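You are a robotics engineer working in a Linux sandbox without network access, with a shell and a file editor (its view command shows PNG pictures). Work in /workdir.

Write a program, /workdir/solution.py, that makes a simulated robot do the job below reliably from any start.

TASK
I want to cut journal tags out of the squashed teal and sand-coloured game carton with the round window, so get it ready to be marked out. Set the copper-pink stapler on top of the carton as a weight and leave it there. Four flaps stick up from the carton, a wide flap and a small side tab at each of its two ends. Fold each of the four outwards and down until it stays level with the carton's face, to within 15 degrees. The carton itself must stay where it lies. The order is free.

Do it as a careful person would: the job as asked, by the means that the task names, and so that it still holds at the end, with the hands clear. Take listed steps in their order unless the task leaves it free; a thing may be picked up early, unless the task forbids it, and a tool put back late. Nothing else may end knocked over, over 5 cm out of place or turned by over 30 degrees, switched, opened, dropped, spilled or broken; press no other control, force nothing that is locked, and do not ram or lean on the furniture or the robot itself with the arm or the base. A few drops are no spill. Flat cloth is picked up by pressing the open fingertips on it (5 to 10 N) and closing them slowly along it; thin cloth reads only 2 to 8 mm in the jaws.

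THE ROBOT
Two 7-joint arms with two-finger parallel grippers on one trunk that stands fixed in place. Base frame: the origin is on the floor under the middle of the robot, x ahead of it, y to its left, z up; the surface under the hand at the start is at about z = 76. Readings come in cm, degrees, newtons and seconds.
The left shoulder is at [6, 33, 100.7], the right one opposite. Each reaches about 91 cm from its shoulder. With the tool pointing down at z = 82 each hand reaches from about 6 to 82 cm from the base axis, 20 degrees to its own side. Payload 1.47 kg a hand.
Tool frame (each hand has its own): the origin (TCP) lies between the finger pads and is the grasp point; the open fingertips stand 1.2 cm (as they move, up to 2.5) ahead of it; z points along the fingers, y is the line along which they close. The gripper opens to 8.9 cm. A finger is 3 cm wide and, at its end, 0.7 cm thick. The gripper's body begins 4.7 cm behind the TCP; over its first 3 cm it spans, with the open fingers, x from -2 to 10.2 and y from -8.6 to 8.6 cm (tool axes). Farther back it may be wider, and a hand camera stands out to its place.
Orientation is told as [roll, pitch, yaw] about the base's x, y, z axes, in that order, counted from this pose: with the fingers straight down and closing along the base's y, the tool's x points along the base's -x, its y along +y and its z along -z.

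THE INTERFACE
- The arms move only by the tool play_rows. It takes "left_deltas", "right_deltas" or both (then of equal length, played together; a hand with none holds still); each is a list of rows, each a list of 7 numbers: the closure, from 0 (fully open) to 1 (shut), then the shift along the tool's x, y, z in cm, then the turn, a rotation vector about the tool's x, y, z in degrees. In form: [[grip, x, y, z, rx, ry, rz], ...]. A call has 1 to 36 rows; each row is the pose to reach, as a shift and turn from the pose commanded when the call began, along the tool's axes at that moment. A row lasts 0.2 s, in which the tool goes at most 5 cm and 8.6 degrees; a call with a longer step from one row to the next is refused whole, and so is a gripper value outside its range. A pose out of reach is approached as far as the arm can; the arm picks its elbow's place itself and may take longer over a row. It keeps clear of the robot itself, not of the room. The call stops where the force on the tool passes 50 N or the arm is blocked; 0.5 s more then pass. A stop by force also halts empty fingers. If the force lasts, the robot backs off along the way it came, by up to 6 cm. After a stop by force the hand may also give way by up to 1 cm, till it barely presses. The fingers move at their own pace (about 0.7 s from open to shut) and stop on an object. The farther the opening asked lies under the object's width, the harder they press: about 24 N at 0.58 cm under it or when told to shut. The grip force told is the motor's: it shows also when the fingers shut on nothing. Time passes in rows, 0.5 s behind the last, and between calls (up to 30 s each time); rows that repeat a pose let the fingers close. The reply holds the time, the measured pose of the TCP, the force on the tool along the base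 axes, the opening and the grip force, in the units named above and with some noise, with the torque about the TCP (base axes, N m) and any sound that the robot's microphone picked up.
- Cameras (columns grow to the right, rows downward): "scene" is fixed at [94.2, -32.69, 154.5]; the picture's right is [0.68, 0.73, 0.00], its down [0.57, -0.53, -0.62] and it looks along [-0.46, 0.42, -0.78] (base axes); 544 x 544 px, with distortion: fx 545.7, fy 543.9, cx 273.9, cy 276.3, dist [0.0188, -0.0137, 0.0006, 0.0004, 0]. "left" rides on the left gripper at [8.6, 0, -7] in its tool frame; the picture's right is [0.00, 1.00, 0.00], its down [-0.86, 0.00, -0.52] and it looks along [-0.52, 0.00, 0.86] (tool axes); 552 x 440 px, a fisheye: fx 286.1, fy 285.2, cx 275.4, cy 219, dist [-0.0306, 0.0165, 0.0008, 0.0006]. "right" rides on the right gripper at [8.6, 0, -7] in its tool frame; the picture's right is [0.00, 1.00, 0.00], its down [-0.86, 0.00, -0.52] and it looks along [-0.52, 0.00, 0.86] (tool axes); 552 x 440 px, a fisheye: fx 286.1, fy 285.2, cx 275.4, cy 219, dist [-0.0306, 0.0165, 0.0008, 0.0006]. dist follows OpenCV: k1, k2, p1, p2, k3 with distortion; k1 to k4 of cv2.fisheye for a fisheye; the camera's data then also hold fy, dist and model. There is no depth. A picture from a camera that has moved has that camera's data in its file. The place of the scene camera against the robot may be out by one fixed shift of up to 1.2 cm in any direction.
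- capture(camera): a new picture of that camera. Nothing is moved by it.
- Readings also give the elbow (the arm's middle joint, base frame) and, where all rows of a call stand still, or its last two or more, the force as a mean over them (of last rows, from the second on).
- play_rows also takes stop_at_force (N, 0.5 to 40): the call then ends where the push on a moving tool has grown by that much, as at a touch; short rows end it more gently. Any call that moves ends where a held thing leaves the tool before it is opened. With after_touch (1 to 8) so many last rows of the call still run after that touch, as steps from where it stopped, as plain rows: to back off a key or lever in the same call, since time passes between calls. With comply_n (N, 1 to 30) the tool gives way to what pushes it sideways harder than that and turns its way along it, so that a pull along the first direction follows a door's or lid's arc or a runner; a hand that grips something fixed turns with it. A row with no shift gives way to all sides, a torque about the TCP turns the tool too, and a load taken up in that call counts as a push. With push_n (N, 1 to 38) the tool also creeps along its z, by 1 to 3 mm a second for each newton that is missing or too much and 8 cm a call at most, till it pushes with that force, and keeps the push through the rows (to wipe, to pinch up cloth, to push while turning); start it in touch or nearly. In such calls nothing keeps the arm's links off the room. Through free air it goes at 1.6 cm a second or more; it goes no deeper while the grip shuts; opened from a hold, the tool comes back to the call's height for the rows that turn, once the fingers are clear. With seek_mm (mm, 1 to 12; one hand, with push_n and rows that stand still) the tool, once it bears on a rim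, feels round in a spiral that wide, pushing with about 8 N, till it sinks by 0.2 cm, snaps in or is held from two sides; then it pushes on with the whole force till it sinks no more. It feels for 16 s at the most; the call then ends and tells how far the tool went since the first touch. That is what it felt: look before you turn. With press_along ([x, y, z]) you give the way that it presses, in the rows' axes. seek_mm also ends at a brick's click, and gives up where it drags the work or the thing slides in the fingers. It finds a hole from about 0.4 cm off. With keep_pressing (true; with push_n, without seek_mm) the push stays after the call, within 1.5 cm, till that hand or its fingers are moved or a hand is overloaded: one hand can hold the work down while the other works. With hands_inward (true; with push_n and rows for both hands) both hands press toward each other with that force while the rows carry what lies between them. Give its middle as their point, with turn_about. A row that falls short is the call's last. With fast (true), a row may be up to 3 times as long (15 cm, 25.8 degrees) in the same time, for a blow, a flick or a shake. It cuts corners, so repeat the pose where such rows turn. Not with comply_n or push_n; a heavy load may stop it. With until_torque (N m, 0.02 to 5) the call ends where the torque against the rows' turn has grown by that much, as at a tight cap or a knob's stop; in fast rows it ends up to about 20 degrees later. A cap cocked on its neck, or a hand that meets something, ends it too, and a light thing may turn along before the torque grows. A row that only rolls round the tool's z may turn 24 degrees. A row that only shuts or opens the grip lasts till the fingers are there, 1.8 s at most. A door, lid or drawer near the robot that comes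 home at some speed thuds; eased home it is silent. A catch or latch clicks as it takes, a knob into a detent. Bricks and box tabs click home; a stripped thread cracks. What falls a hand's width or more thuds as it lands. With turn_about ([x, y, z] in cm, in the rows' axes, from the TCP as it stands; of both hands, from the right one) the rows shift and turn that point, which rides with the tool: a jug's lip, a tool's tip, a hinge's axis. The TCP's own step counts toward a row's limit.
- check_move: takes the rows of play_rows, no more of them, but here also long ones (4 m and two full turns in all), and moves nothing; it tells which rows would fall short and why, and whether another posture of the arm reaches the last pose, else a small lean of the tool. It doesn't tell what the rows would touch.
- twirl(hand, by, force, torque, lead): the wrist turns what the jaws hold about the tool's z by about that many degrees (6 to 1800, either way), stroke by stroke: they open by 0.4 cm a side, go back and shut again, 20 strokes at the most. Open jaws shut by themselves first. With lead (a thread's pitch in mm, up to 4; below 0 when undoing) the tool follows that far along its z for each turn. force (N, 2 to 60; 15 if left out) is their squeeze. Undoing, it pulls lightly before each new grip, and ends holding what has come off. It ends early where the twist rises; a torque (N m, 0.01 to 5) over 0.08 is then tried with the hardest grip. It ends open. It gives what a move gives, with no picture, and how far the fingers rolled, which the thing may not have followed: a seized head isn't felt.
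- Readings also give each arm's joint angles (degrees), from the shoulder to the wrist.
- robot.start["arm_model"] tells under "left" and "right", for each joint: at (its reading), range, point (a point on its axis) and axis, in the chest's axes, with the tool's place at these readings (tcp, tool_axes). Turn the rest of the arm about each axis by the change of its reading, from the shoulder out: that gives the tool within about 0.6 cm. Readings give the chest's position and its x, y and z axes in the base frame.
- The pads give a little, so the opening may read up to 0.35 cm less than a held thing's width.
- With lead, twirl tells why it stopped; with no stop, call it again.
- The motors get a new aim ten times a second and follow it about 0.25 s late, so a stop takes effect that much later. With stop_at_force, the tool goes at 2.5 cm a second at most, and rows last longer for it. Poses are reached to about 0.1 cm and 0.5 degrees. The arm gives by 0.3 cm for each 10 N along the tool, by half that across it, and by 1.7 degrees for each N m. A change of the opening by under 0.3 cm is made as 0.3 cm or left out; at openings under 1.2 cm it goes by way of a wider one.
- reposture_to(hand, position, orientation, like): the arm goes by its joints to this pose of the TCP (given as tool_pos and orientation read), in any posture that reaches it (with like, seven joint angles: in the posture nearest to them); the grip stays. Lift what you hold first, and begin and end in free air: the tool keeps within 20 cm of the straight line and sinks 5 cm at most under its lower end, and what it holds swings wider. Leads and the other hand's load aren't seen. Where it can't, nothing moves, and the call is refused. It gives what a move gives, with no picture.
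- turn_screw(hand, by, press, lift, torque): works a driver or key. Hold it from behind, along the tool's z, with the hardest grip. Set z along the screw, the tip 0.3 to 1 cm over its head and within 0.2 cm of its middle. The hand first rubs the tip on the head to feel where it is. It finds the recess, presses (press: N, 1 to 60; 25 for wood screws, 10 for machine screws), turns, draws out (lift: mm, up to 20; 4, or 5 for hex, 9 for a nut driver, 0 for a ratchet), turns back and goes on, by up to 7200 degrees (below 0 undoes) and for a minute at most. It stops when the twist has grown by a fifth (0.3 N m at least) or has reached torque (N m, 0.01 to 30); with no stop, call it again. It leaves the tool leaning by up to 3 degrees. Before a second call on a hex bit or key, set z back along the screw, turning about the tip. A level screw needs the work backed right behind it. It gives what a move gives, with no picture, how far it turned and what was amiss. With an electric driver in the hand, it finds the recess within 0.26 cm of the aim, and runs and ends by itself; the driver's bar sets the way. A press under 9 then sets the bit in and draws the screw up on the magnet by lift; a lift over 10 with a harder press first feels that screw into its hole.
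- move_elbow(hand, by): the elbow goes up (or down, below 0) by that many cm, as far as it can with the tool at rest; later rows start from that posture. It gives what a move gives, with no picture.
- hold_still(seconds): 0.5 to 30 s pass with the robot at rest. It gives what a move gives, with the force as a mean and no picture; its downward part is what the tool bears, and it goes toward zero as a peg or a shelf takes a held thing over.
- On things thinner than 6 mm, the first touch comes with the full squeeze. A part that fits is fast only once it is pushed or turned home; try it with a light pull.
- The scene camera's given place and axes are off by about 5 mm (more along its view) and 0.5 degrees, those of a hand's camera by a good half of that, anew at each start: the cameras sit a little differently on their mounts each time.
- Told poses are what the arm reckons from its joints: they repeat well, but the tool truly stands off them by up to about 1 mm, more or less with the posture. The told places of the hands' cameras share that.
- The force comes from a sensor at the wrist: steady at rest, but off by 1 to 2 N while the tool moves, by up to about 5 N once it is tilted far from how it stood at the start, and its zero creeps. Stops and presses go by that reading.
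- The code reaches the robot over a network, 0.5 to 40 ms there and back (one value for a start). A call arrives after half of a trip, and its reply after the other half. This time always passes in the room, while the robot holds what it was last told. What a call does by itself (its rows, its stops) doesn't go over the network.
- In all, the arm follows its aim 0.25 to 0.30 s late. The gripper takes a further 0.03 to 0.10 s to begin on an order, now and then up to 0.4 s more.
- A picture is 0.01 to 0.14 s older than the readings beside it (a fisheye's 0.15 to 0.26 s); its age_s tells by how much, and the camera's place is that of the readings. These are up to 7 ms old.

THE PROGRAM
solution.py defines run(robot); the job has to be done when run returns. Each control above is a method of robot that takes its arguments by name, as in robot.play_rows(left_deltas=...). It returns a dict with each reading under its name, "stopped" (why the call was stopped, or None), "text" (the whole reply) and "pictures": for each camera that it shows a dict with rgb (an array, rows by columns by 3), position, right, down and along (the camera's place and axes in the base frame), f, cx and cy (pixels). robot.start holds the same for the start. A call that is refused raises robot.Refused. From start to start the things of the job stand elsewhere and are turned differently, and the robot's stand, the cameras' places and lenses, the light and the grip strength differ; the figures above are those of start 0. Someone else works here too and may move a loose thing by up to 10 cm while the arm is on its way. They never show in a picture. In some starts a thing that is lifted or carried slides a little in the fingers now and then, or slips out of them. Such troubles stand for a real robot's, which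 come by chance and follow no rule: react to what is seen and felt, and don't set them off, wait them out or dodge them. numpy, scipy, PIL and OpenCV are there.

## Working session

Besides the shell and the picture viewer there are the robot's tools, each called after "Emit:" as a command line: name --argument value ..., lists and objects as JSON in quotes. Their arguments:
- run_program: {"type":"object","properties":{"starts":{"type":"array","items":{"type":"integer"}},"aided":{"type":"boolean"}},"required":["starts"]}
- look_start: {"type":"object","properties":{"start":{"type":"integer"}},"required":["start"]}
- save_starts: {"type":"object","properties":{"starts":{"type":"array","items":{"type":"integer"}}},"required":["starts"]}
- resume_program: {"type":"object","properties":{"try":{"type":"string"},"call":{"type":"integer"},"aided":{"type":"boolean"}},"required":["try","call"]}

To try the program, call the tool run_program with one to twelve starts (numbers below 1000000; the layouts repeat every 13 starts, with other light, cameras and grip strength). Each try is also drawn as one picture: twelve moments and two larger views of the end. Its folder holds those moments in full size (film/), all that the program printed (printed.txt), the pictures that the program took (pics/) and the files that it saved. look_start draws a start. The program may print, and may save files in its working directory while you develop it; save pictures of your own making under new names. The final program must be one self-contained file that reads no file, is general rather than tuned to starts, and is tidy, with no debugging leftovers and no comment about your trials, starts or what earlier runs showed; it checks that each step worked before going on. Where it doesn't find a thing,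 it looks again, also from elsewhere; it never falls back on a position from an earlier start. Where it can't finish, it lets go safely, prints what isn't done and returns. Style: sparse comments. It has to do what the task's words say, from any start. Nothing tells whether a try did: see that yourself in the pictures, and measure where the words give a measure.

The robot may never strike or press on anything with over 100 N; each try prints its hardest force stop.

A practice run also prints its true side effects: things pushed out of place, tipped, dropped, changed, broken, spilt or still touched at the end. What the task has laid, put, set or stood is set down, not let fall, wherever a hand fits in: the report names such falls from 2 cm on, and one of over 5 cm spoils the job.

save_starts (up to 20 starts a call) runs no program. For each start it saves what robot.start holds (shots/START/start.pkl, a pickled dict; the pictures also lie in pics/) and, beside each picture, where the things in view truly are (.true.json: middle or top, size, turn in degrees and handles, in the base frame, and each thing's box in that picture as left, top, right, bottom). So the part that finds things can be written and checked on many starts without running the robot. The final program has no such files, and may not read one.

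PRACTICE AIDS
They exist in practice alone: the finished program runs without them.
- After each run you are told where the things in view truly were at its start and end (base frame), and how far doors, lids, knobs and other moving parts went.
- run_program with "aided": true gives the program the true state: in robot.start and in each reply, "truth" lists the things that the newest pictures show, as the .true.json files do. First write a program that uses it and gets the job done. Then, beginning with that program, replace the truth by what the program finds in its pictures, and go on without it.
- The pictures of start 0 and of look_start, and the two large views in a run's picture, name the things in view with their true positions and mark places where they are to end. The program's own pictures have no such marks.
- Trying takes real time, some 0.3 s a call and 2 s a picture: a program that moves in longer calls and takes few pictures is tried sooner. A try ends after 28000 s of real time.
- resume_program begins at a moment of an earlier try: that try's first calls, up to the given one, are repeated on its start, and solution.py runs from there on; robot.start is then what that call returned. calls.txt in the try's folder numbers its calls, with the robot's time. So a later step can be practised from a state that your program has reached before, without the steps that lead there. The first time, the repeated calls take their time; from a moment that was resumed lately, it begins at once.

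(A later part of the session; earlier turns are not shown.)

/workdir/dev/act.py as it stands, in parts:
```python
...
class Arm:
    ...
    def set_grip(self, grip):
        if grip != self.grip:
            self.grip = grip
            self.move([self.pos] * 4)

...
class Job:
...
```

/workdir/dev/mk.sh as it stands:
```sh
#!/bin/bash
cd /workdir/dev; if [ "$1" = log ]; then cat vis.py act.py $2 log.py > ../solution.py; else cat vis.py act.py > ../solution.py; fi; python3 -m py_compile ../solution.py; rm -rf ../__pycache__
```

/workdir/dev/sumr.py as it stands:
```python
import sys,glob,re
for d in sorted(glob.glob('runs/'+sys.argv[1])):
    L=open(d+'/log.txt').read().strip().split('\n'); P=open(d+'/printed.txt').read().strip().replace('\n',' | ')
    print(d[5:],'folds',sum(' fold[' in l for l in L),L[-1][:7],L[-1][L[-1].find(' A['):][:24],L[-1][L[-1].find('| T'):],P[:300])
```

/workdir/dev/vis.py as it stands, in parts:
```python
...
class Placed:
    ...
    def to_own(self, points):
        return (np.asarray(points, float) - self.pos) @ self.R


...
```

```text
truly, at the start (base frame, cm): rose-gold stapler middle [35.6, -7.7, 77.4], turned 79.0 degrees; flattened game carton middle [67.4, -1.2, 77.0], turned -90.0 degrees; barcode flap of the game carton middle [55.4, 0.4, 80.7], turned to 70.0 degrees (shut -5.0, open 150.0); blue side tab of the game carton middle [57.7, -8.4, 78.6], turned to 70.0 degrees (shut -5.0, open 150.0); top flap of the game carton middle [78.1, 2.1, 81.4], turned to 70.0 degrees (shut -5.0, open 150.0); sand side tab of the game carton middle [78.6, -6.6, 78.6], turned to 70.0 degrees (shut -5.0, open 150.0); stapler arm middle [35.7, -6.9, 80.7], turned to -0.0 degrees (shut 0.0, open 7.0); cap of the glue pen middle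 [63.5, -31.9, 87.1], turned -116.0 degrees; cream hang card with a checked header middle [57.7, -20.5, 76.2], turned -85.0 degrees; staple magazine middle [35.6, -7.7, 78.6], turned to -0.0 degrees (shut 0.0, open 4.0); plain white card middle [60.3, -19.3, 76.0], turned -97.0 degrees; glue pen middle [63.6, -31.8, 81.8], turned -116.0 degrees; blank manila tag middle [56.0, 20.0, 76.0], turned -84.0 degrees; windmill postage stamp middle [65.3, -17.3, 76.3], turned -86.0 degrees; plum-headed sticker card sealed in its sleeve middle [67.4, -17.3, 76.1], turned -132.0 degrees; long white offcut middle [57.4, 8.6, 76.0], turned -89.0 degrees
truly, at the end (base frame, cm): rose-gold stapler middle [67.9, -0.7, 79.3], turned 3.0 degrees; flattened game carton middle [67.4, -1.2, 77.0], turned -91.0 degrees; barcode flap of the game carton middle [53.8, 0.4, 77.6], turned to 7.5 degrees (shut -5.0, open 150.0); blue side tab of the game carton middle [56.5, -8.0, 77.3], turned to 5.3 degrees (shut -5.0, open 150.0); top flap of the game carton middle [80.9, 2.1, 78.3], turned to 1.4 degrees (shut -5.0, open 150.0); sand side tab of the game carton middle [79.5, -6.1, 77.3], turned to 4.4 degrees (shut -5.0, open 150.0); cap of the glue pen middle [63.5, -31.9, 87.1], turned -116.0 degrees; glue pen middle [63.6, -31.8, 81.8], turned -116.0 degrees; brown kraft card middle [61.0, -38.9, 76.0], turned -56.0 degrees; strip of white gauze middle [49.5, -63.0, 76.1], its own corners [[47.3, -56.0, 76.1], [48.1, -70.5, 76.0], [51.7, -70.3, 76.0], [50.7, -55.6, 76.2]], 96% lying open; blank manila tag middle [56.0, 20.0, 76.0], turned -84.0 degrees; cream hang card with a checked header middle [57.7, -20.5, 76.2], turned -85.0 degrees; aged tan card middle [63.9, -31.5, 76.1],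 turned -135.0 degrees; strip of tape backing middle [66.2, -32.7, 76.2], its own corners [[65.3, -31.5, 76.3], [66.3, -34.2, 76.2], [67.1, -34.0, 76.2], [65.9, -31.2, 76.3]], 100% lying open; plain white card middle [60.3, -19.3, 76.0], turned -97.0 degrees; pale yellow card middle [67.2, -47.8, 76.0], turned -96.0 degrees
truly, parts that move: barcode flap of the game carton turns from -5 (shut) to 150 (open) degrees: 70 at the start, 7.5 to 70 on the way, 7.5 at the end; blue side tab of the game carton turns from -5 (shut) to 150 (open) degrees: 70 at the start, 5.3 to 70 on the way, 5.3 at the end; top flap of the game carton turns from -5 (shut) to 150 (open) degrees: 70 at the start, 1.4 to 70 on the way, 1.4 at the end; sand side tab of the game carton turns from -5 (shut) to 150 (open) degrees: 70 at the start, 4.4 to 70 on the way, 4.4 at the end; stapler arm turns from 0 (shut) to 7 (open) degrees: -0 at the start, -0 to -0 on the way, -0 at the end; staple magazine turns from 0 (shut) to 4 (open) degrees: -0 at the start, -0 to -0 on the way, -0 at the end

start 59: the program ran to its end; ended at 151 s after 90 calls; force stops 0; side effects: none; picture: runs/014_start59/film.png
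truly, at the start (base frame, cm): rose-gold stapler middle [39.5, 13.0, 77.4], turned 133.0 degrees; flattened game carton middle [67.4, -1.2, 77.0], turned -90.0 degrees; barcode flap of the game carton middle [55.4, 0.4, 80.7], turned to 70.0 degrees (shut -5.0, open 150.0); blue side tab of the game carton middle [57.7, -8.4, 78.6], turned to 70.0 degrees (shut -5.0, open 150.0); top flap of the game carton middle [78.1, 2.1, 81.4], turned to 70.0 degrees (shut -5.0, open 150.0); sand side tab of the game carton middle [78.6, -6.6, 78.6], turned to 70.0 degrees (shut -5.0, open 150.0); stapler arm middle [39.0, 13.6, 80.7], turned to -0.0 degrees (shut 0.0, open 7.0); staple magazine middle [39.5, 13.1, 78.6], turned to -0.0 degrees (shut 0.0, open 4.0); cap of the glue pen middle [63.5, -31.9, 87.1], turned -116.0 degrees; cream hang card with a checked header middle [57.7, -20.5, 76.2], turned -85.0 degrees; plain white card middle [60.3, -19.3, 76.0], turned -97.0 degrees; glue pen middle [63.6, -31.8, 81.8], turned -116.0 degrees; blank manila tag middle [56.0, 20.0, 76.0], turned -84.0 degrees; windmill postage stamp middle [65.3, -17.3, 76.3], turned -86.0 degrees; long white offcut middle [57.4, 8.6, 76.0], turned -89.0 degrees; plum-headed sticker card sealed in its sleeve middle [67.4, -17.3, 76.1], turned -132.0 degrees
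truly, at the end (base frame, cm): rose-gold stapler middle [68.0, -0.6, 79.3], turned -176.0 degrees; flattened game carton middle [67.5, -1.2, 77.0], turned -90.0 degrees; barcode flap of the game carton middle [53.8, 0.2, 77.6], turned to 6.8 degrees (shut -5.0, open 150.0); blue side tab of the game carton middle [56.7, -8.2, 77.3], turned to 6.7 degrees (shut -5.0, open 150.0); top flap of the game carton middle [80.9, 2.2, 78.2], turned to 0.9 degrees (shut -5.0, open 150.0); sand side tab of the game carton middle [79.6, -5.9, 77.3], turned to 2.8 degrees (shut -5.0, open 150.0); cap of the glue pen middle [63.5, -31.9, 87.1], turned -116.0 degrees; glue pen middle [63.6, -31.8, 81.8], turned -116.0 degrees; brown kraft card middle [61.0, -38.9, 76.0], turned -56.0 degrees; strip of white gauze middle [49.5, -63.0, 76.1], its own corners [[47.3, -56.0, 76.1], [48.1, -70.5, 76.0], [51.7, -70.3, 76.0], [50.7, -55.6, 76.2]], 96% lying open; blank manila tag middle [56.0, 20.0, 76.0], turned -84.0 degrees; cream hang card with a checked header middle [57.7, -20.5, 76.2], turned -85.0 degrees; aged tan card middle [63.9, -31.5, 76.1], turned -135.0 degrees; strip of tape backing middle [66.2, -32.7, 76.2], its own corners [[65.3, -31.5, 76.3], [66.3, -34.2, 76.2], [67.1, -34.0, 76.2], [65.9, -31.2, 76.3]], 100% lying open; plain white card middle [60.3, -19.3, 76.0], turned -97.0 degrees; pale yellow card middle [67.2, -47.8, 76.0], turned -96.0 degrees
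truly, parts that move: barcode flap of the game carton turns from -5 (shut) to 150 (open) degrees: 70 at the start, 6.8 to 70 on the way, 6.8 at the end; blue side tab of the game carton turns from -5 (shut) to 150 (open) degrees: 70 at the start, 6.7 to 70 on the way, 6.7 at the end; top flap of the game carton turns from -5 (shut) to 150 (open) degrees: 70 at the start, 0.9 to 70 on the way, 0.9 at the end; sand side tab of the game carton turns from -5 (shut) to 150 (open) degrees: 70 at the start, 2.8 to 70 on the way, 2.8 at the end; stapler arm turns from 0 (shut) to 7 (open) degrees: -0 at the start, -0 to -0 on the way, -0 at the end; staple magazine turns from 0 (shut) to 4 (open) degrees: -0 at the start, -0 to 0.1 on the way, -0 at the end

start 60: the program ran to its end; ended at 150 s after 89 calls; force stops 0; side effects: none; picture: runs/014_start60/film.png
truly, at the start (base frame, cm): rose-gold stapler middle [40.7, 7.7, 77.4], turned 29.0 degrees; flattened game carton middle [72.4, -1.2, 77.0], turned -90.0 degrees; barcode flap of the game carton middle [60.4, 0.4, 80.7], turned to 70.0 degrees (shut -5.0, open 150.0); blue side tab of the game carton middle [62.7, -8.4, 78.6], turned to 70.0 degrees (shut -5.0, open 150.0); top flap of the game carton middle [83.1, 2.1, 81.4], turned to 70.0 degrees (shut -5.0, open 150.0); sand side tab of the game carton middle [83.6, -6.6, 78.6], turned to 70.0 degrees (shut -5.0, open 150.0); stapler arm middle [41.4, 8.1, 80.7], turned to -0.0 degrees (shut 0.0, open 7.0); staple magazine middle [40.8, 7.7, 78.6], turned to -0.0 degrees (shut 0.0, open 4.0); cream hang card with a checked header middle [62.7, -20.5, 76.2], turned -85.0 degrees; cap of the glue pen middle [68.5, -31.9, 87.1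], turned -116.0 degrees; plain white card middle [65.3, -19.3, 76.0], turned -97.0 degrees; glue pen middle [68.6, -31.8, 81.8], turned -116.0 degrees; blank manila tag middle [61.0, 20.0, 76.0], turned -84.0 degrees; windmill postage stamp middle [70.3, -17.3, 76.3], turned -86.0 degrees; aged tan card middle [68.9, -31.5, 76.1], turned -135.0 degrees; long white offcut middle [62.4, 8.6, 76.0], turned -89.0 degrees
truly, at the end (base frame, cm): rose-gold stapler middle [73.0, -0.7, 79.3], turned 3.0 degrees; flattened game carton middle [72.4, -1.2, 77.0], turned -90.0 degrees; barcode flap of the game carton middle [58.8, 0.2, 77.6], turned to 7.3 degrees (shut -5.0, open 150.0); blue side tab of the game carton middle [61.6, -8.2, 77.3], turned to 8.0 degrees (shut -5.0, open 150.0); top flap of the game carton middle [85.8, 2.2, 78.3], turned to 1.4 degrees (shut -5.0, open 150.0); sand side tab of the game carton middle [84.6, -5.9, 77.3], turned to 3.7 degrees (shut -5.0, open 150.0); cap of the glue pen middle [68.5, -31.9, 87.1], turned -116.0 degrees; glue pen middle [68.6, -31.8, 81.8], turned -116.0 degrees; brown kraft card middle [66.0, -38.9, 76.0], turned -56.0 degrees; strip of white gauze middle [54.5, -63.0, 76.1], its own corners [[52.3, -56.0, 76.1], [53.1, -70.5, 76.0], [56.7, -70.3, 76.0], [55.7, -55.6, 76.2]], 96% lying open; blank manila tag middle [61.0, 20.0, 76.0], turned -84.0 degrees; cream hang card with a checked header middle [62.7, -20.5, 76.2], turned -85.0 degrees; aged tan card middle [68.9, -31.5, 76.1], turned -135.0 degrees; plain white card middle [65.3, -19.3, 76.0], turned -97.0 degrees; strip of tape backing middle [71.2, -32.7, 76.2], its own corners [[70.3, -31.5, 76.3], [71.3, -34.2, 76.2], [72.1, -34.0, 76.2], [70.9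, -31.2, 76.3]], 100% lying open
truly, parts that move: barcode flap of the game carton turns from -5 (shut) to 150 (open) degrees: 70 at the start, 7.3 to 70 on the way, 7.3 at the end; blue side tab of the game carton turns from -5 (shut) to 150 (open) degrees: 70 at the start, 8 to 70 on the way, 8 at the end; top flap of the game carton turns from -5 (shut) to 150 (open) degrees: 70 at the start, 1.4 to 70 on the way, 1.4 at the end; sand side tab of the game carton turns from -5 (shut) to 150 (open) degrees: 70 at the start, 3.7 to 70 on the way, 3.7 at the end; stapler arm turns from 0 (shut) to 7 (open) degrees: -0 at the start, -0 to -0 on the way, -0 at the end; staple magazine turns from 0 (shut) to 4 (open) degrees: -0 at the start, -0 to -0 on the way, -0 at the end

start 61: the program ran to its end; ended at 158 s after 96 calls; force stops 0; side effects: none; picture: runs/014_start61/film.png
truly, at the start (base frame, cm): rose-gold stapler middle [30.5, -2.0, 77.4], turned 79.0 degrees; flattened game carton middle [67.4, -1.2, 77.0], turned -90.0 degrees; barcode flap of the game carton middle [55.4, 0.4, 80.7], turned to 70.0 degrees (shut -5.0, open 150.0); blue side tab of the game carton middle [57.7, -8.4, 78.6], turned to 70.0 degrees (shut -5.0, open 150.0); top flap of the game carton middle [78.1, 2.1, 81.4], turned to 70.0 degrees (shut -5.0, open 150.0); sand side tab of the game carton middle [78.6, -6.6, 78.6], turned to 70.0 degrees (shut -5.0, open 150.0); blank manila tag middle [56.0, 20.0, 76.0], turned -84.0 degrees; long white offcut middle [57.4, 8.6, 76.0], turned -89.0 degrees; stapler arm middle [30.6, -1.2, 80.7], turned to -0.0 degrees (shut 0.0, open 7.0); cap of the glue pen middle [63.5, -31.9, 87.1], turned -116.0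 degrees; staple magazine middle [30.5, -2.0, 78.6], turned to -0.0 degrees (shut 0.0, open 4.0); cream hang card with a checked header middle [57.7, -20.5, 76.2], turned -85.0 degrees; glue pen middle [63.6, -31.8, 81.8], turned -116.0 degrees; plain white card middle [60.3, -19.3, 76.0], turned -97.0 degrees; blank ivory tag middle [70.0, 21.0, 76.0], turned -98.0 degrees; windmill postage stamp middle [65.3, -17.3, 76.3], turned -86.0 degrees
truly, at the end (base frame, cm): rose-gold stapler middle [67.8, -1.0, 79.3], turned 4.0 degrees; flattened game carton middle [67.4, -1.2, 77.0], turned -90.0 degrees; barcode flap of the game carton middle [53.7, 0.2, 77.5], turned to 6.2 degrees (shut -5.0, open 150.0); blue side tab of the game carton middle [56.6, -8.2, 77.3], turned to 6.8 degrees (shut -5.0, open 150.0); top flap of the game carton middle [80.8, 2.2, 78.3], turned to 1.5 degrees (shut -5.0, open 150.0); sand side tab of the game carton middle [79.5, -5.9, 77.3], turned to 2.6 degrees (shut -5.0, open 150.0); cap of the glue pen middle [63.5, -31.9, 87.1], turned -116.0 degrees; glue pen middle [63.6, -31.8, 81.8], turned -116.0 degrees; brown kraft card middle [61.0, -38.9, 76.0], turned -56.0 degrees; blank manila tag middle [56.0, 20.0, 76.0], turned -84.0 degrees; strip of white gauze middle [49.5, -63.0, 76.1], its own corners [[47.3, -56.0, 76.1], [48.1, -70.5, 76.0], [51.7, -70.3, 76.0], [50.7, -55.6, 76.2]], 96% lying open; cream hang card with a checked header middle [57.7, -20.5, 76.2], turned -85.0 degrees; aged tan card middle [63.9, -31.5, 76.1], turned -135.0 degrees; strip of tape backing middle [66.2, -32.7, 76.2], its own corners [[65.3, -31.5, 76.3], [66.3, -34.2, 76.2], [67.1, -34.0, 76.2], [65.9, -31.2, 76.3]], 100% lying open; plain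 white card middle [60.3, -19.3, 76.0], turned -97.0 degrees; pale yellow card middle [67.2, -47.8, 76.0], turned -96.0 degrees
truly, parts that move: barcode flap of the game carton turns from -5 (shut) to 150 (open) degrees: 70 at the start, 6.2 to 70 on the way, 6.2 at the end; blue side tab of the game carton turns from -5 (shut) to 150 (open) degrees: 70 at the start, 6.8 to 70 on the way, 6.8 at the end; top flap of the game carton turns from -5 (shut) to 150 (open) degrees: 70 at the start, 1.5 to 70 on the way, 1.5 at the end; sand side tab of the game carton turns from -5 (shut) to 150 (open) degrees: 70 at the start, 2.6 to 70 on the way, 2.6 at the end; stapler arm turns from 0 (shut) to 7 (open) degrees: -0 at the start, -0 to -0 on the way, -0 at the end; staple magazine turns from 0 (shut) to 4 (open) degrees: -0 at the start, -0 to -0 on the way, -0 at the end

start 62: the program ran to its end; ended at 136 s after 85 calls; force stops 0; side effects: none; picture: runs/014_start62/film.png
truly, at the start (base frame, cm): rose-gold stapler middle [28.3, 12.9, 77.4], turned -109.0 degrees; flattened game carton middle [67.4, -1.2, 77.0], turned -90.0 degrees; barcode flap of the game carton middle [55.4, 0.4, 80.7], turned to 70.0 degrees (shut -5.0, open 150.0); blue side tab of the game carton middle [57.7, -8.4, 78.6], turned to 70.0 degrees (shut -5.0, open 150.0); top flap of the game carton middle [78.1, 2.1, 81.4], turned to 70.0 degrees (shut -5.0, open 150.0); sand side tab of the game carton middle [78.6, -6.6, 78.6], turned to 70.0 degrees (shut -5.0, open 150.0); blank manila tag middle [56.0, 20.0, 76.0], turned -84.0 degrees; long white offcut middle [57.4, 8.6, 76.0], turned -89.0 degrees; stapler arm middle [28.0, 12.1, 80.7],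 turned to -0.0 degrees (shut 0.0, open 7.0); staple magazine middle [28.3, 12.8, 78.6], turned to -0.0 degrees (shut 0.0, open 4.0); cap of the glue pen middle [63.5, -31.9, 87.1], turned -116.0 degrees; blank ivory tag middle [70.0, 21.0, 76.0], turned -98.0 degrees; blank sage tag middle [71.0, 29.0, 76.0], turned -86.0 degrees; cream hang card with a checked header middle [57.7, -20.5, 76.2], turned -85.0 degrees; glue pen middle [63.6, -31.8, 81.8], turned -116.0 degrees; plain white card middle [60.3, -19.3, 76.0], turned -97.0 degrees
truly, at the end (base frame, cm): rose-gold stapler middle [68.3, -0.6, 79.3], turned -175.0 degrees; flattened game carton middle [67.4, -1.2, 77.0], turned -89.0 degrees; barcode flap of the game carton middle [53.7, 0.0, 77.6], turned to 7.5 degrees (shut -5.0, open 150.0); blue side tab of the game carton middle [56.7, -8.3, 77.3], turned to 7.4 degrees (shut -5.0, open 150.0); top flap of the game carton middle [80.8, 2.4, 78.2], turned to 0.3 degrees (shut -5.0, open 150.0); sand side tab of the game carton middle [79.6, -5.8, 77.3], turned to 2.8 degrees (shut -5.0, open 150.0); cap of the glue pen middle [63.5, -31.9, 87.1], turned -116.0 degrees; glue pen middle [63.6, -31.8, 81.8], turned -116.0 degrees; brown kraft card middle [61.0, -38.9, 76.0], turned -56.0 degrees; strip of white gauze middle [49.5, -63.0, 76.1], its own corners [[47.3, -56.0, 76.1], [48.1, -70.5, 76.0], [51.7, -70.3, 76.0], [50.7, -55.6, 76.2]], 96% lying open; blank manila tag middle [56.0, 20.0, 76.0], turned -84.0 degrees; cream hang card with a checked header middle [57.7, -20.5, 76.2], turned -85.0 degrees; aged tan card middle [63.9, -31.5, 76.1], turned -135.0 degrees; strip of tape backing middle [66.2, -32.7, 76.2], its own corners [[65.3,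 -31.5, 76.3], [66.3, -34.2, 76.2], [67.1, -34.0, 76.2], [65.9, -31.2, 76.3]], 100% lying open; plain white card middle [60.3, -19.3, 76.0], turned -97.0 degrees; pale yellow card middle [67.2, -47.8, 76.0], turned -96.0 degrees
truly, parts that move: barcode flap of the game carton turns from -5 (shut) to 150 (open) degrees: 70 at the start, 7.5 to 70 on the way, 7.5 at the end; blue side tab of the game carton turns from -5 (shut) to 150 (open) degrees: 70 at the start, 7.4 to 70 on the way, 7.4 at the end; top flap of the game carton turns from -5 (shut) to 150 (open) degrees: 70 at the start, 0.3 to 70 on the way, 0.3 at the end; sand side tab of the game carton turns from -5 (shut) to 150 (open) degrees: 70 at the start, 2.8 to 70 on the way, 2.8 at the end; stapler arm turns from 0 (shut) to 7 (open) degrees: -0 at the start, -0 to -0 on the way, -0 at the end; staple magazine turns from 0 (shut) to 4 (open) degrees: -0 at the start, -0 to -0 on the way, -0 at the end

start 63: the program ran to its end; ended at 198 s after 118 calls; force stops 0; side effects: none; picture: runs/014_start63/film.png
truly, at the start (base frame, cm): rose-gold stapler middle [40.1, -9.9, 77.4], turned 158.0 degrees; flattened game carton middle [72.4, -1.2, 77.0], turned -90.0 degrees; barcode flap of the game carton middle [60.4, 0.4, 80.7], turned to 70.0 degrees (shut -5.0, open 150.0); blue side tab of the game carton middle [62.7, -8.4, 78.6], turned to 70.0 degrees (shut -5.0, open 150.0); top flap of the game carton middle [83.1, 2.1, 81.4], turned to 70.0 degrees (shut -5.0, open 150.0); sand side tab of the game carton middle [83.6, -6.6, 78.6], turned to 70.0 degrees (shut -5.0, open 150.0); stapler arm middle [39.3, -9.7, 80.7], turned to -0.0 degrees (shut 0.0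, open 7.0); staple magazine middle [40.0, -9.9, 78.6], turned to -0.0 degrees (shut 0.0, open 4.0); blank manila tag middle [61.0, 20.0, 76.0], turned -84.0 degrees; cap of the glue pen middle [68.5, -31.9, 87.1], turned -116.0 degrees; long white offcut middle [62.4, 8.6, 76.0], turned -89.0 degrees; cream hang card with a checked header middle [62.7, -20.5, 76.2], turned -85.0 degrees; plain white card middle [65.3, -19.3, 76.0], turned -97.0 degrees; glue pen middle [68.6, -31.8, 81.8], turned -116.0 degrees; blank ivory tag middle [75.0, 21.0, 76.0], turned -98.0 degrees; windmill postage stamp middle [70.3, -17.3, 76.3], turned -86.0 degrees
truly, at the end (base frame, cm): rose-gold stapler middle [73.2, -1.2, 79.3], turned -176.0 degrees; flattened game carton middle [72.5, -1.2, 77.0], turned -90.0 degrees; barcode flap of the game carton middle [58.8, 0.3, 77.7], turned to 8.6 degrees (shut -5.0, open 150.0); blue side tab of the game carton middle [61.7, -8.1, 77.2], turned to 2.3 degrees (shut -5.0, open 150.0); top flap of the game carton middle [85.9, 2.3, 78.3], turned to 1.8 degrees (shut -5.0, open 150.0); sand side tab of the game carton middle [84.6, -5.9, 77.3], turned to 4.0 degrees (shut -5.0, open 150.0); cap of the glue pen middle [68.5, -31.9, 87.1], turned -116.0 degrees; glue pen middle [68.6, -31.8, 81.8], turned -116.0 degrees; brown kraft card middle [66.0, -38.9, 76.0], turned -56.0 degrees; strip of white gauze middle [54.5, -63.0, 76.1], its own corners [[52.3, -56.0, 76.1], [53.1, -70.5, 76.0], [56.7, -70.3, 76.0], [55.7, -55.6, 76.2]], 96% lying open; blank manila tag middle [61.0, 20.0, 76.0], turned -84.0 degrees; cream hang card with a checked header middle [62.7, -20.5, 76.2], turned -85.0 degrees; aged tan card middle [68.9, -31.5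, 76.1], turned -135.0 degrees; plain white card middle [65.3, -19.3, 76.0], turned -97.0 degrees; strip of tape backing middle [71.2, -32.7, 76.2], its own corners [[70.3, -31.5, 76.3], [71.3, -34.2, 76.2], [72.1, -34.0, 76.2], [70.9, -31.2, 76.3]], 100% lying open
truly, parts that move: barcode flap of the game carton turns from -5 (shut) to 150 (open) degrees: 70 at the start, 8.6 to 70 on the way, 8.6 at the end; blue side tab of the game carton turns from -5 (shut) to 150 (open) degrees: 70 at the start, 2.3 to 70 on the way, 2.3 at the end; top flap of the game carton turns from -5 (shut) to 150 (open) degrees: 70 at the start, 1.8 to 70 on the way, 1.8 at the end; sand side tab of the game carton turns from -5 (shut) to 150 (open) degrees: 70 at the start, 4 to 70 on the way, 4 at the end; stapler arm turns from 0 (shut) to 7 (open) degrees: -0 at the start, -0 to -0 on the way, -0 at the end; staple magazine turns from 0 (shut) to 4 (open) degrees: -0 at the start, -0 to 0.1 on the way, -0 at the end
```

```bash
cd /workdir/dev; python3 sumr.py '014*'
```

```text
014_start30 folds 5  139.8   A[-2, 8, 8, 1] S[67.78, | T[-4, 8, 8, 0] c[67.2, 6.1] s[68.1, 3.8, 79.3] 5.0 1 
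014_start53 folds 4  151.7   A[-2, 8, 7, 9] S[73.03, | T[-4, 7, 6, 6] c[72.1, 1.1] s[72.9, -0.9, 79.3] -177.0 1 
014_start54 folds 5  171.8   A[-3, 10, 7, 8] S[68.75 | T[-5, 7, 8, 3] c[67.3, -3.8] s[68.3, -6.0, 79.3] 4.0 1 
014_start55 folds 4  132.4   A[-3, 9, 3, 9] S[68.03, | T[-4, 7, 4, 6] c[67.3, 1.2] s[68.2, -0.8, 79.3] -176.0 1 
014_start56 folds 4  129.6   A[-4, 8, 5, 8] S[68.17, | T[-4, 6, 6, 3] c[67.3, 6.2] s[68.1, 4.1, 79.3] 4.0 1 
014_start57 folds 4  148.9   A[-3, 10, 6, 7] S[68.25 | T[-5, 8, 7, 4] c[67.3, 1.2] s[67.9, -1.2, 79.3] 4.0 1 
014_start58 folds 4  154.8   A[-2, 9, 5, 7] S[68.17, | T[-4, 7, 5, 4] c[67.2, 1.2] s[67.9, -0.7, 79.3] 3.0 1 
014_start59 folds 4  146.6   A[-2, 9, 8, 6] S[68.3,  | T[-5, 7, 7, 3] c[67.3, 1.2] s[68.0, -0.6, 79.3] -176.0 1 
014_start60 folds 4  145.3   A[-3, 9, 8, 6] S[73.24, | T[-5, 7, 8, 4] c[72.2, 1.2] s[73.0, -0.7, 79.3] 3.0 1 
014_start61 folds 4  153.8   A[-4, 8, 7, 4] S[67.87, | T[-6, 8, 7, 3] c[67.2, 1.2] s[67.8, -1.0, 79.3] 4.0 1 
014_start62 folds 4  131.7   A[-3, 8, 7, 5] S[67.9,  | T[-4, 6, 7, 3] c[67.2, 1.2] s[68.3, -0.6, 79.3] -175.0 1 
014_start63 folds 6  193.0   A[-2, 10, 1, 8] S[73.5, | T[-3, 8, 2, 4] c[72.3, 1.2] s[73.2, -1.2, 79.3] -176.0 1 
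```

View /workdir/runs/014_start53/film.png

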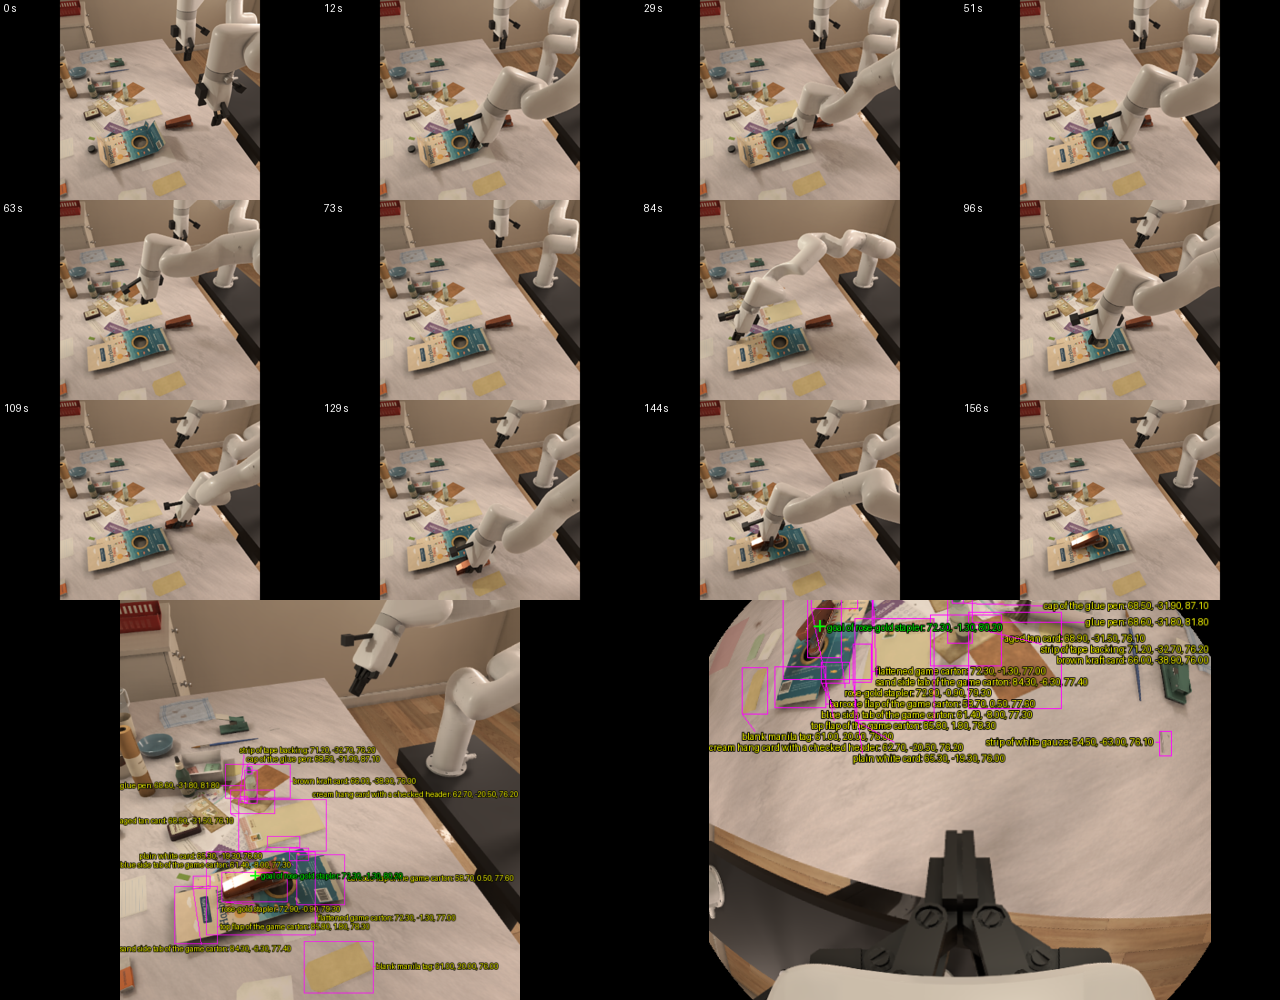

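```bash
cd /workdir; grep -n "" runs/012_start30/calls.txt | sed -n '68,90p' | cut -c1-140
```

```text
68:68 109.4 s play_rows
69:69 112.5 s play_rows
70:70 112.5 s capture
71:71 113.8 s play_rows
72:72 113.8 s capture
73:73 115.1 s play_rows
74:74 118.6 s play_rows
75:75 118.6 s capture
76:76 120.5 s play_rows
77:77 122.6 s play_rows
78:78 125.8 s play_rows
79:79 125.8 s capture
80:80 127.3 s play_rows
81:81 127.3 s capture
82:82 127.6 s capture
83:83 128.9 s play_rows
84:84 131.0 s play_rows
85:85 135.2 s play_rows
86:86 135.2 s capture
87:87 136.4 s play_rows
88:88 136.4 s capture
89:89 137.9 s play_rows
90:90 140.1 s play_rows
```

```bash
cd /workdir/dev; cat > res.py <<'E'


_job_init = Job.__init__
def _init(self, robot):
    print("start keys", [k for k in robot.start if "arm" in k or "chest" in k], list(robot.start.get("pictures", {})))
    pics = {c: robot.capture(camera=c)["pictures"][c] for c in ("scene", "left", "right")}
    robot.start = dict(robot.start, **{k: v for k, v in robot.hold_still(seconds=0.5).items() if k != "pictures"}); robot.start["pictures"] = pics
    _job_init(self, robot)
Job.__init__ = _init
E
./mk.sh log res.py
```

```text
(no output)
```

Emit:
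resume_program --try "012_start30" --call 81 --aided true

```text
start 30: the program ran to its end; ended at 200 s after 51 calls; force stops 0; side effects: none; picture: runs/015_start30/film.png
truly, at the start (base frame, cm): rose-gold stapler middle [40.2, 21.8, 77.4], turned -65.0 degrees; flattened game carton middle [67.4, 3.8, 77.0], turned -90.0 degrees; barcode flap of the game carton middle [55.4, 5.4, 80.7], turned to 70.0 degrees (shut -5.0, open 150.0); blue side tab of the game carton middle [57.7, -3.4, 78.6], turned to 70.0 degrees (shut -5.0, open 150.0); top flap of the game carton middle [78.1, 7.1, 81.4], turned to 70.0 degrees (shut -5.0, open 150.0); sand side tab of the game carton middle [78.6, -1.6, 78.6], turned to 70.0 degrees (shut -5.0, open 150.0); stapler arm middle [40.6, 21.1, 80.7], turned to -0.0 degrees (shut 0.0, open 7.0); staple magazine middle [40.3, 21.8, 78.6], turned to -0.0 degrees (shut 0.0, open 4.0); cap of the glue pen middle [63.5, -26.9, 87.1], turned -116.0 degrees; cream hang card with a checked header middle [57.7, -15.5, 76.2], turned -85.0 degrees; blank manila tag middle [56.0, 25.0, 76.0], turned -84.0 degrees; plain white card middle [60.3, -14.3, 76.0], turned -97.0 degrees; glue pen middle [63.6, -26.8, 81.8], turned -116.0 degrees; long white offcut middle [57.4, 13.6, 76.0], turned -89.0 degrees; windmill postage stamp middle [65.3, -12.3, 76.3], turned -86.0 degrees; aged tan card middle [63.9, -26.5, 76.1], turned -135.0 degrees
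truly, at the end (base frame, cm): rose-gold stapler middle [68.2, 3.9, 79.3], turned 5.0 degrees; flattened game carton middle [67.5, 3.8, 77.0], turned -90.0 degrees; barcode flap of the game carton middle [53.8, 5.1, 77.6], turned to 8.1 degrees (shut -5.0, open 150.0); blue side tab of the game carton middle [56.7, -3.3, 77.2], turned to 3.5 degrees (shut -5.0, open 150.0); top flap of the game carton middle [80.9, 7.3, 78.3], turned to 1.0 degrees (shut -5.0, open 150.0); sand side tab of the game carton middle [79.6, -0.8, 77.1], turned to -2.2 degrees (shut -5.0, open 150.0); cap of the glue pen middle [63.5, -26.9, 87.1], turned -116.0 degrees; strip of white gauze middle [49.5, -58.0, 76.1], its own corners [[47.3, -51.0, 76.1], [48.1, -65.5, 76.0], [51.7, -65.3, 76.0], [50.7, -50.6, 76.2]], 96% lying open; blank manila tag middle [56.0, 25.0, 76.0], turned -84.0 degrees; glue pen middle [63.6, -26.8, 81.8], turned -116.0 degrees; brown kraft card middle [61.0, -33.9, 76.0], turned -56.0 degrees; aged tan card middle [63.9, -26.5, 76.1], turned -135.0 degrees; pale yellow card middle [67.2, -42.8, 76.0], turned -96.0 degrees; cream hang card with a checked header middle [57.7, -15.5, 76.2], turned -85.0 degrees; strip of tape backing middle [66.2, -27.7, 76.2], its own corners [[65.3, -26.5, 76.3], [66.3, -29.2, 76.2], [67.1, -29.0, 76.2], [65.9, -26.2, 76.3]], 100% lying open; long white offcut middle [57.4, 13.6, 76.0], turned -89.0 degrees
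truly, parts that move: barcode flap of the game carton turns from -5 (shut) to 150 (open) degrees: 70 at the start, 8.1 to 70 on the way, 8.1 at the end; blue side tab of the game carton turns from -5 (shut) to 150 (open) degrees: 70 at the start, 3.5 to 70 on the way, 3.5 at the end; top flap of the game carton turns from -5 (shut) to 150 (open) degrees: 70 at the start, 1 to 70 on the way, 1 at the end; sand side tab of the game carton turns from -5 (shut) to 150 (open) degrees: 70 at the start, -2.2 to 70 on the way, -2.2 at the end; stapler arm turns from 0 (shut) to 7 (open) degrees: -0 at the start, -0 to -0 on the way, -0 at the end; staple magazine turns from 0 (shut) to 4 (open) degrees: -0 at the start, -0 to -0 on the way, -0 at the end
start keys ['chest position', 'chest axes', 'arm_model'] ['left']
```

```bash
cd /workdir/dev; grep -v "^      " runs/015_start30/log.txt | cut -c1-170; grep -n "" runs/014_start56/calls.txt | sed -n '52,81p' | cut -d: -f2 | tr '\n' ';'; grep "^      " runs/014_start56/log.txt | cut -c7-75 | tail -14
```

```text
 134.4 inspect[] C[66.86, 5.78, 77.42, 4.82] A[-2, 7, 4, -1] S[38.02, 30.39, 76.0, 292.05] | T[-4, 7, 4, -2] c[67.2, 6.2] s[36.4, 29.9, 77.4] -65.0 0
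 141.4 feel_face[] z=77.90100698051968 | T[-4, 7, 4, -2] c[67.3, 6.2] s[36.4, 29.9, 77.4] -65.0 0
 141.4 locate_stapler[] S[38.16, 30.22, 76.0, 291.8] | T[-4, 7, 4, -2] c[67.3, 6.2] s[36.4, 29.9, 77.4] -65.0 0
 149.5 line_up[] S[36.04, 30.36, 76.0, 294.34] | T[-4, 7, 4, -2] c[67.3, 6.2] s[36.4, 29.9, 77.4] -65.0 0
 156.7 pick_up['left'] S[36.04, 30.36, 76.0, 294.34] | T[-4, 7, 4, -2] c[67.3, 6.2] s[36.3, 29.8, 77.4] -66.0 0
 181.9 carry['left', np.float64(0.0)] SNone | T[-4, 7, 4, -2] c[67.3, 6.2] s[68.2, 3.9, 81.6] 5.0 0
 189.8 let_go['left', np.float64(80.81454266221239)] SNone | T[-4, 7, 4, -2] c[67.3, 6.2] s[68.2, 3.9, 79.3] 5.0 1
 189.8 move_stapler[] SNone | T[-4, 7, 4, -2] c[67.3, 6.2] s[68.2, 3.9, 79.3] 5.0 1
 195.4 inspect[] C[66.89, 5.77, 77.9, 4.77] A[-2, 7, 4, -1] S[67.84, 3.64, 77.9, 6.11] | T[-4, 7, 4, -2] c[67.3, 6.2] s[68.2, 3.9, 79.3] 5.0 1
52 88.6 s play_rows;53 88.6 s capture;54 89.9 s play_rows;55 93.7 s play_rows;56 93.7 s capture;57 95.8 s play_rows;58 97.0 s play_rows;59 99.7 s play_rows;60 101.1 s play_rows;61 102.5 s play_rows;62 103.8 s play_rows;63 105.2 s play_rows;64 106.6 s play_rows;65 107.9 s play_rows;66 109.3 s play_rows;67 110.5 s play_rows;68 112.0 s play_rows;69 113.3 s play_rows;70 114.7 s play_rows;71 116.3 s play_rows;72 120.0 s play_rows;73 122.0 s play_rows;74 123.9 s play_rows;75 126.1 s play_rows;76 127.8 s play_rows;77 127.8 s capture;78 129.6 s play_rows;79 129.6 s capture;80 131.0 s play_rows;81 133.8 s play_rows; 101.1 carry play tcp[43.58, 22.14, 80.88] gap2.8 F[0.3, -0.2, -2.3] 
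 102.5 carry play tcp[47.21, 21.26, 80.92] gap2.8 F[0.2, 0.0, -2.7] M
 103.8 carry play tcp[50.95, 20.33, 80.89] gap2.8 F[0.2, -0.2, -2.8] 
 105.2 carry play tcp[54.72, 19.58, 80.95] gap2.8 F[0.4, -0.1, -2.8] 
 106.6 carry play tcp[58.38, 18.65, 80.91] gap2.8 F[0.4, -0.2, -2.5] 
 107.9 carry play tcp[62.09, 17.8, 80.88] gap2.8 F[0.2, -0.1, -2.8] M
 109.3 carry play tcp[65.89, 16.96, 80.96] gap2.8 F[0.3, -0.4, -2.7] 
 110.5 carry play tcp[65.83, 16.92, 83.17] gap2.8 F[0.8, 0.1, -2.6] M
 112.0 carry play tcp[66.07, 13.73, 83.15] gap2.8 F[0.4, 0.1, -2.6] M
 113.3 carry play tcp[66.33, 10.46, 83.2] gap2.8 F[0.4, -0.3, -2.7] M
 114.7 carry play tcp[66.48, 7.2, 83.11] gap2.8 F[0.2, 0.0, -2.7] M[0
 116.3 carry play tcp[66.78, 3.95, 83.11] gap2.8 F[0.0, -0.7, -2.7] M
 120.0 let_go play tcp[66.88, 3.95, 81.22] gap2.8 F[0.1, -0.1, -2.5] 
 122.0 let_go play tcp[66.88, 3.95, 81.22] gap6.64 F[0.5, 0.0, -0.5] 
```

```bash
cd /workdir/dev; cat > inj.py <<'E'


DROP_V = 6.6
_carry = Job.carry
def _inj_carry(self, arm, poses, unloaded):
    go = arm.go
    def faulty(points, R=None, **kw):
        v = self.carton.to_own(points[-1])[1]; u = self.carton.to_own(points[-1])[0]
        if not DONE and abs(u) < 8 and v <= DROP_V and arm.pos[2] > 82:
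            DONE.append(1)
            v0 = self.carton.to_own(arm.pos)[1]
            go([arm.pos + (points[-1] - arm.pos) * (v0 - DROP_V) / (v0 - v)], R, **kw)
            arm.set_grip(0.55); arm.set_grip(1.0)
        return go(points, R, **kw)
    arm.go = faulty
    try:
        _carry(self, arm, poses, unloaded)
    finally:
        del arm.go
DONE = []
Job.carry = _inj_carry
E
cat res.py inj.py > x.py; ./mk.sh log x.py
```

```text
(no output)
```

Emit:
resume_program --try "014_start56" --call 47 --aided true

```text
start 56: the program ran to its end; ended at 1144 s after 773 calls; force stops 0; side effects: game carton was pushed out of place; picture: runs/016_start56/film.png
truly, at the start (base frame, cm): rose-gold stapler middle [40.2, 21.8, 77.4], turned -65.0 degrees; flattened game carton middle [67.4, 3.8, 77.0], turned -90.0 degrees; barcode flap of the game carton middle [55.4, 5.4, 80.7], turned to 70.0 degrees (shut -5.0, open 150.0); blue side tab of the game carton middle [57.7, -3.4, 78.6], turned to 70.0 degrees (shut -5.0, open 150.0); top flap of the game carton middle [78.1, 7.1, 81.4], turned to 70.0 degrees (shut -5.0, open 150.0); sand side tab of the game carton middle [78.6, -1.6, 78.6], turned to 70.0 degrees (shut -5.0, open 150.0); stapler arm middle [40.6, 21.1, 80.7], turned to -0.0 degrees (shut 0.0, open 7.0); staple magazine middle [40.3, 21.8, 78.6], turned to -0.0 degrees (shut 0.0, open 4.0); cream hang card with a checked header middle [57.7, -15.5, 76.2], turned -85.0 degrees; cap of the glue pen middle [63.5, -26.9, 87.1], turned -116.0 degrees; plain white card middle [60.3, -14.3, 76.0], turned -97.0 degrees; glue pen middle [63.6, -26.8, 81.8], turned -116.0 degrees; windmill postage stamp middle [65.3, -12.3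, 76.3], turned -86.0 degrees; blank manila tag middle [56.0, 25.0, 76.0], turned -84.0 degrees; plum-headed sticker card sealed in its sleeve middle [67.4, -12.3, 76.1], turned -132.0 degrees; long white offcut middle [57.4, 13.6, 76.0], turned -89.0 degrees
truly, at the end (base frame, cm): rose-gold stapler middle [67.6, 8.1, 77.4], turned 4.0 degrees; flattened game carton middle [69.8, -4.1, 77.1], turned -76.0 degrees; barcode flap of the game carton middle [56.2, -6.1, 77.7], turned to 5.1 degrees (shut -5.0, open 150.0); blue side tab of the game carton middle [61.0, -13.4, 77.2], turned to -5.0 degrees (shut -5.0, open 150.0); top flap of the game carton middle [82.0, 2.5, 78.1], turned to -2.2 degrees (shut -5.0, open 150.0); sand side tab of the game carton middle [82.7, -5.7, 77.0], turned to -5.0 degrees (shut -5.0, open 150.0); cap of the glue pen middle [63.6, -26.9, 87.1], turned -116.0 degrees; strip of white gauze middle [49.5, -58.0, 76.1], its own corners [[47.3, -51.0, 76.1], [48.1, -65.5, 76.0], [51.7, -65.3, 76.0], [50.7, -50.6, 76.2]], 96% lying open; blank manila tag middle [56.0, 25.0, 76.0], turned -84.0 degrees; brown kraft card middle [61.0, -33.9, 76.0], turned -56.0 degrees; glue pen middle [63.6, -26.8, 81.8], turned -116.0 degrees; aged tan card middle [63.9, -26.5, 76.1], turned -135.0 degrees; pale yellow card middle [67.2, -42.8, 76.0], turned -96.0 degrees; cream hang card with a checked header middle [57.7, -15.5, 76.2], turned -85.0 degrees; strip of tape backing middle [66.2, -27.7, 76.2], its own corners [[65.3, -26.5, 76.3], [66.3, -29.2, 76.2], [67.1, -29.0, 76.2], [65.9, -26.2, 76.3]], 100% lying open; long white offcut middle [57.5, 11.6, 76.0], turned -92.0 degrees
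truly, parts that move: barcode flap of the game carton turns from -5 (shut) to 150 (open) degrees: 70 at the start, 2.6 to 70 on the way, 5.1 at the end; blue side tab of the game carton turns from -5 (shut) to 150 (open) degrees: 70 at the start, -5 to 70 on the way, -5 at the end; top flap of the game carton turns from -5 (shut) to 150 (open) degrees: 70 at the start, -2.2 to 70 on the way, -2.2 at the end; sand side tab of the game carton turns from -5 (shut) to 150 (open) degrees: 70 at the start, -5 to 70 on the way, -5 at the end; stapler arm turns from 0 (shut) to 7 (open) degrees: -0 at the start, -0 to -0 on the way, -0 at the end; staple magazine turns from 0 (shut) to 4 (open) degrees: -0 at the start, -0 to 3.1 on the way, -0 at the end
start keys ['chest position', 'chest axes', 'arm_model'] ['left']
   SOUND 190.5 ['heard: thud']
   SOUND 223.0 ['heard: thud']
Setback: the stapler couldn't be made out from close by
Setback: the stapler couldn't be made out from close by
Setback: the stapler couldn't be made out from close by
Setback: the stapler couldn't be made out from close by
Setback: the stapler couldn't be made out from close by
Setback: the stapler couldn't be made out from close by
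Setback: the stapler couldn't be made out from close by
Not done: the stapler isn't on the carton
```

```bash
cd /workdir/dev; head -60 runs/016_start56/log.txt | cut -c1-200 | sed -n '18,52p'
```

```text
       125.3 carry play tcp[65.84, 16.91, 80.89] gap2.8 F[0.3, -0.2, -2.4] M[0.02, 0.07, 0.01] inhand[1.0, -0.1, 1.7] z79.3 tilt1 arm-0.0
       126.4 carry play tcp[65.87, 16.9, 83.18] gap2.8 F[0.3, -0.1, -2.8] M[0.01, 0.06, 0.01] inhand[1.0, -0.1, 1.7] z81.6 tilt1 arm-0.0
       127.8 carry play tcp[66.05, 13.68, 83.13] gap2.8 F[0.4, -0.2, -2.7] M[0.02, 0.08, 0.01] inhand[1.0, -0.0, 1.7] z81.5 tilt1 arm-0.0
       128.8 carry play tcp[66.16, 12.51, 83.22] gap2.8 F[0.3, 0.1, -2.6] M[-0.02, 0.07, 0.0] inhand[1.0, -0.1, 1.7] z81.6 tilt1 arm-0.0
       130.5 carry play tcp[66.16, 12.51, 83.22] gap4.03 F[0.4, 0.1, -0.6] M[-0.03, 0.05, 0.0] inhand[0.5, 0.2, 5.8] z77.5 tilt0 arm-0.0
       132.3 carry play tcp[66.17, 12.5, 83.24] gap2.8 F[0.4, -0.2, -0.2] M[-0.02, 0.0, -0.01] inhand[0.5, 0.1, 5.8] z77.5 tilt2 arm-0.0
       133.5 carry play tcp[66.38, 10.49, 83.17] gap2.8 F[0.7, 1.4, 1.6] M[0.16, 0.12, 0.01] inhand[0.4, 0.0, 5.7] z77.5 tilt2 arm-0.0
       134.6 carry play tcp[66.28, 10.39, 85.09] gap2.8 F[0.2, -0.1, -2.8] M[0.01, 0.04, 0.0] inhand[0.4, 0.0, 5.9] z79.3 tilt2 arm-0.0
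       136.0 carry play tcp[66.52, 7.26, 85.16] gap2.8 F[0.6, 0.3, -2.9] M[-0.05, 0.1, 0.0] inhand[0.5, 0.0, 5.8] z79.4 tilt2 arm-0.0
       137.4 carry play tcp[66.77, 3.98, 85.11] gap2.8 F[0.2, -0.2, -3.0] M[0.01, 0.04, 0.01] inhand[0.4, 0.1, 5.9] z79.3 tilt2 arm-0.0
 137.4 carry['left', np.float64(-0.1)] SNone | T[54, 5, 6, 3] c[68.6, -0.4] s[67.8, 4.0, 79.3] 3.0 2
       138.7 let_go play tcp[66.77, 3.93, 84.95] gap2.8 F[0.3, -0.3, -1.2] M[0.02, -0.01, 0.0] inhand[0.5, 0.0, 5.8] z79.2 tilt2 arm-0.0
       139.9 let_go play tcp[66.77, 3.92, 84.92] gap2.8 F[0.2, -0.3, -1.0] M[-0.04, -0.08, -0.01] inhand[0.5, -0.0, 5.8] z79.2 tilt2 arm-0.0
       142.1 let_go play tcp[66.77, 3.97, 84.12] gap2.8 F[-0.1, 0.5, -0.6] M[0.01, 0.0, 0.03] inhand[0.6, 0.1, 5.6] z78.6 tilt5 arm-0.0
       144.1 let_go play tcp[66.78, 3.98, 84.03] gap6.64 F[0.4, 0.0, -0.7] M[0.0, 0.04, 0.01] inhand[1.3, -2.9, 6.6] z77.6 tilt91 arm-0.0
 145.6 let_go['left', np.float64(80.82897287632282)] SNone | T[54, 5, 6, 3] c[68.8, -1.0] s[68.6, 7.0, 77.6] -1.0 91
 145.6 move_stapler[] SNone | T[54, 5, 6, 3] c[68.8, -1.0] s[68.6, 7.0, 77.6] -1.0 91
 160.2 inspect[] C[68.46, -0.89, 77.92, 10.47] A[None, None, None, None] S[67.37, 8.34, 76.02, -158.55] | T[54, 5, 6, 3] c[68.8, -1.0] s[68.6, 7.0, 77.6] -1.0 91
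 170.4 fold['teal flap', -4.5]
 182.7 inspect[] C[68.54, -1.04, 77.92, 13.43] A[-3, 2, None, None] S[67.83, 8.44, 76.02, 4.07] | T[2, 5, 6, 3] c[68.8, -1.0] s[68.6, 7.0, 77.6] -1.0 91
 191.8 fold['teal tab', 4.0]
 203.2 inspect[] C[68.22, -0.62, 77.92, 9.77] A[None, 8, None, None] S[67.83, 8.52, 76.02, 5.95] | T[2, 5, -5, 3] c[68.4, -0.7] s[68.5, 7.2, 77.6] 0.0 91
 203.2 fold['teal tab', 4.0]
 224.4 fold['sand tab', 4.0]
 240.8 inspect[] C[68.21, -0.44, 77.92, 11.53] A[None, None, None, None] S[67.82, 8.94, 76.02, 2.73] | T[2, 5, -5, -5] c[68.4, -0.5] s[68.4, 7.5, 77.6] 1.0 91
 240.8 fold['sand tab', 4.0]
 240.8 locate_stapler[] S[66.29, 8.29, 76.02, 16.2] | T[2, 5, -5, -5] c[68.4, -0.5] s[68.4, 7.5, 77.6] 1.0 91
   EXC line_up Trouble("the stapler couldn't be made out from close by")
 259.7 line_up[] S[66.68, 9.13, 76.02, 198.91] | T[2, 5, -5, -5] c[68.4, -0.5] s[68.4, 7.5, 77.6] 1.0 91
   EXC move_stapler Trouble("the stapler couldn't be made out from close by")
 259.7 move_stapler[] S[66.68, 9.13, 76.02, 198.91] | T[2, 5, -5, -5] c[68.4, -0.5] s[68.4, 7.5, 77.6] 1.0 91
 261.3 let_go['left'] S[66.68, 9.13, 76.02, 198.91] | T[2, 5, -5, -5] c[68.4, -0.5] s[68.4, 7.5, 77.6] 1.0 91
 261.3 let_go['right'] S[66.68, 9.13, 76.02, 198.91] | T[2, 5, -5, -5] c[68.4, -0.5] s[68.4, 7.5, 77.6] 1.0 91
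 272.9 inspect[] C[68.2, -0.43, 77.92, 11.6] A[None, 5, None, None] S[67.65, 8.65, 76.02, 10.75] | T[2, 5, -5, -5] c[68.4, -0.5] s[68.4, 7.5, 77.6] 1.0 91
 283.0 fold['teal flap', -4.5]
```

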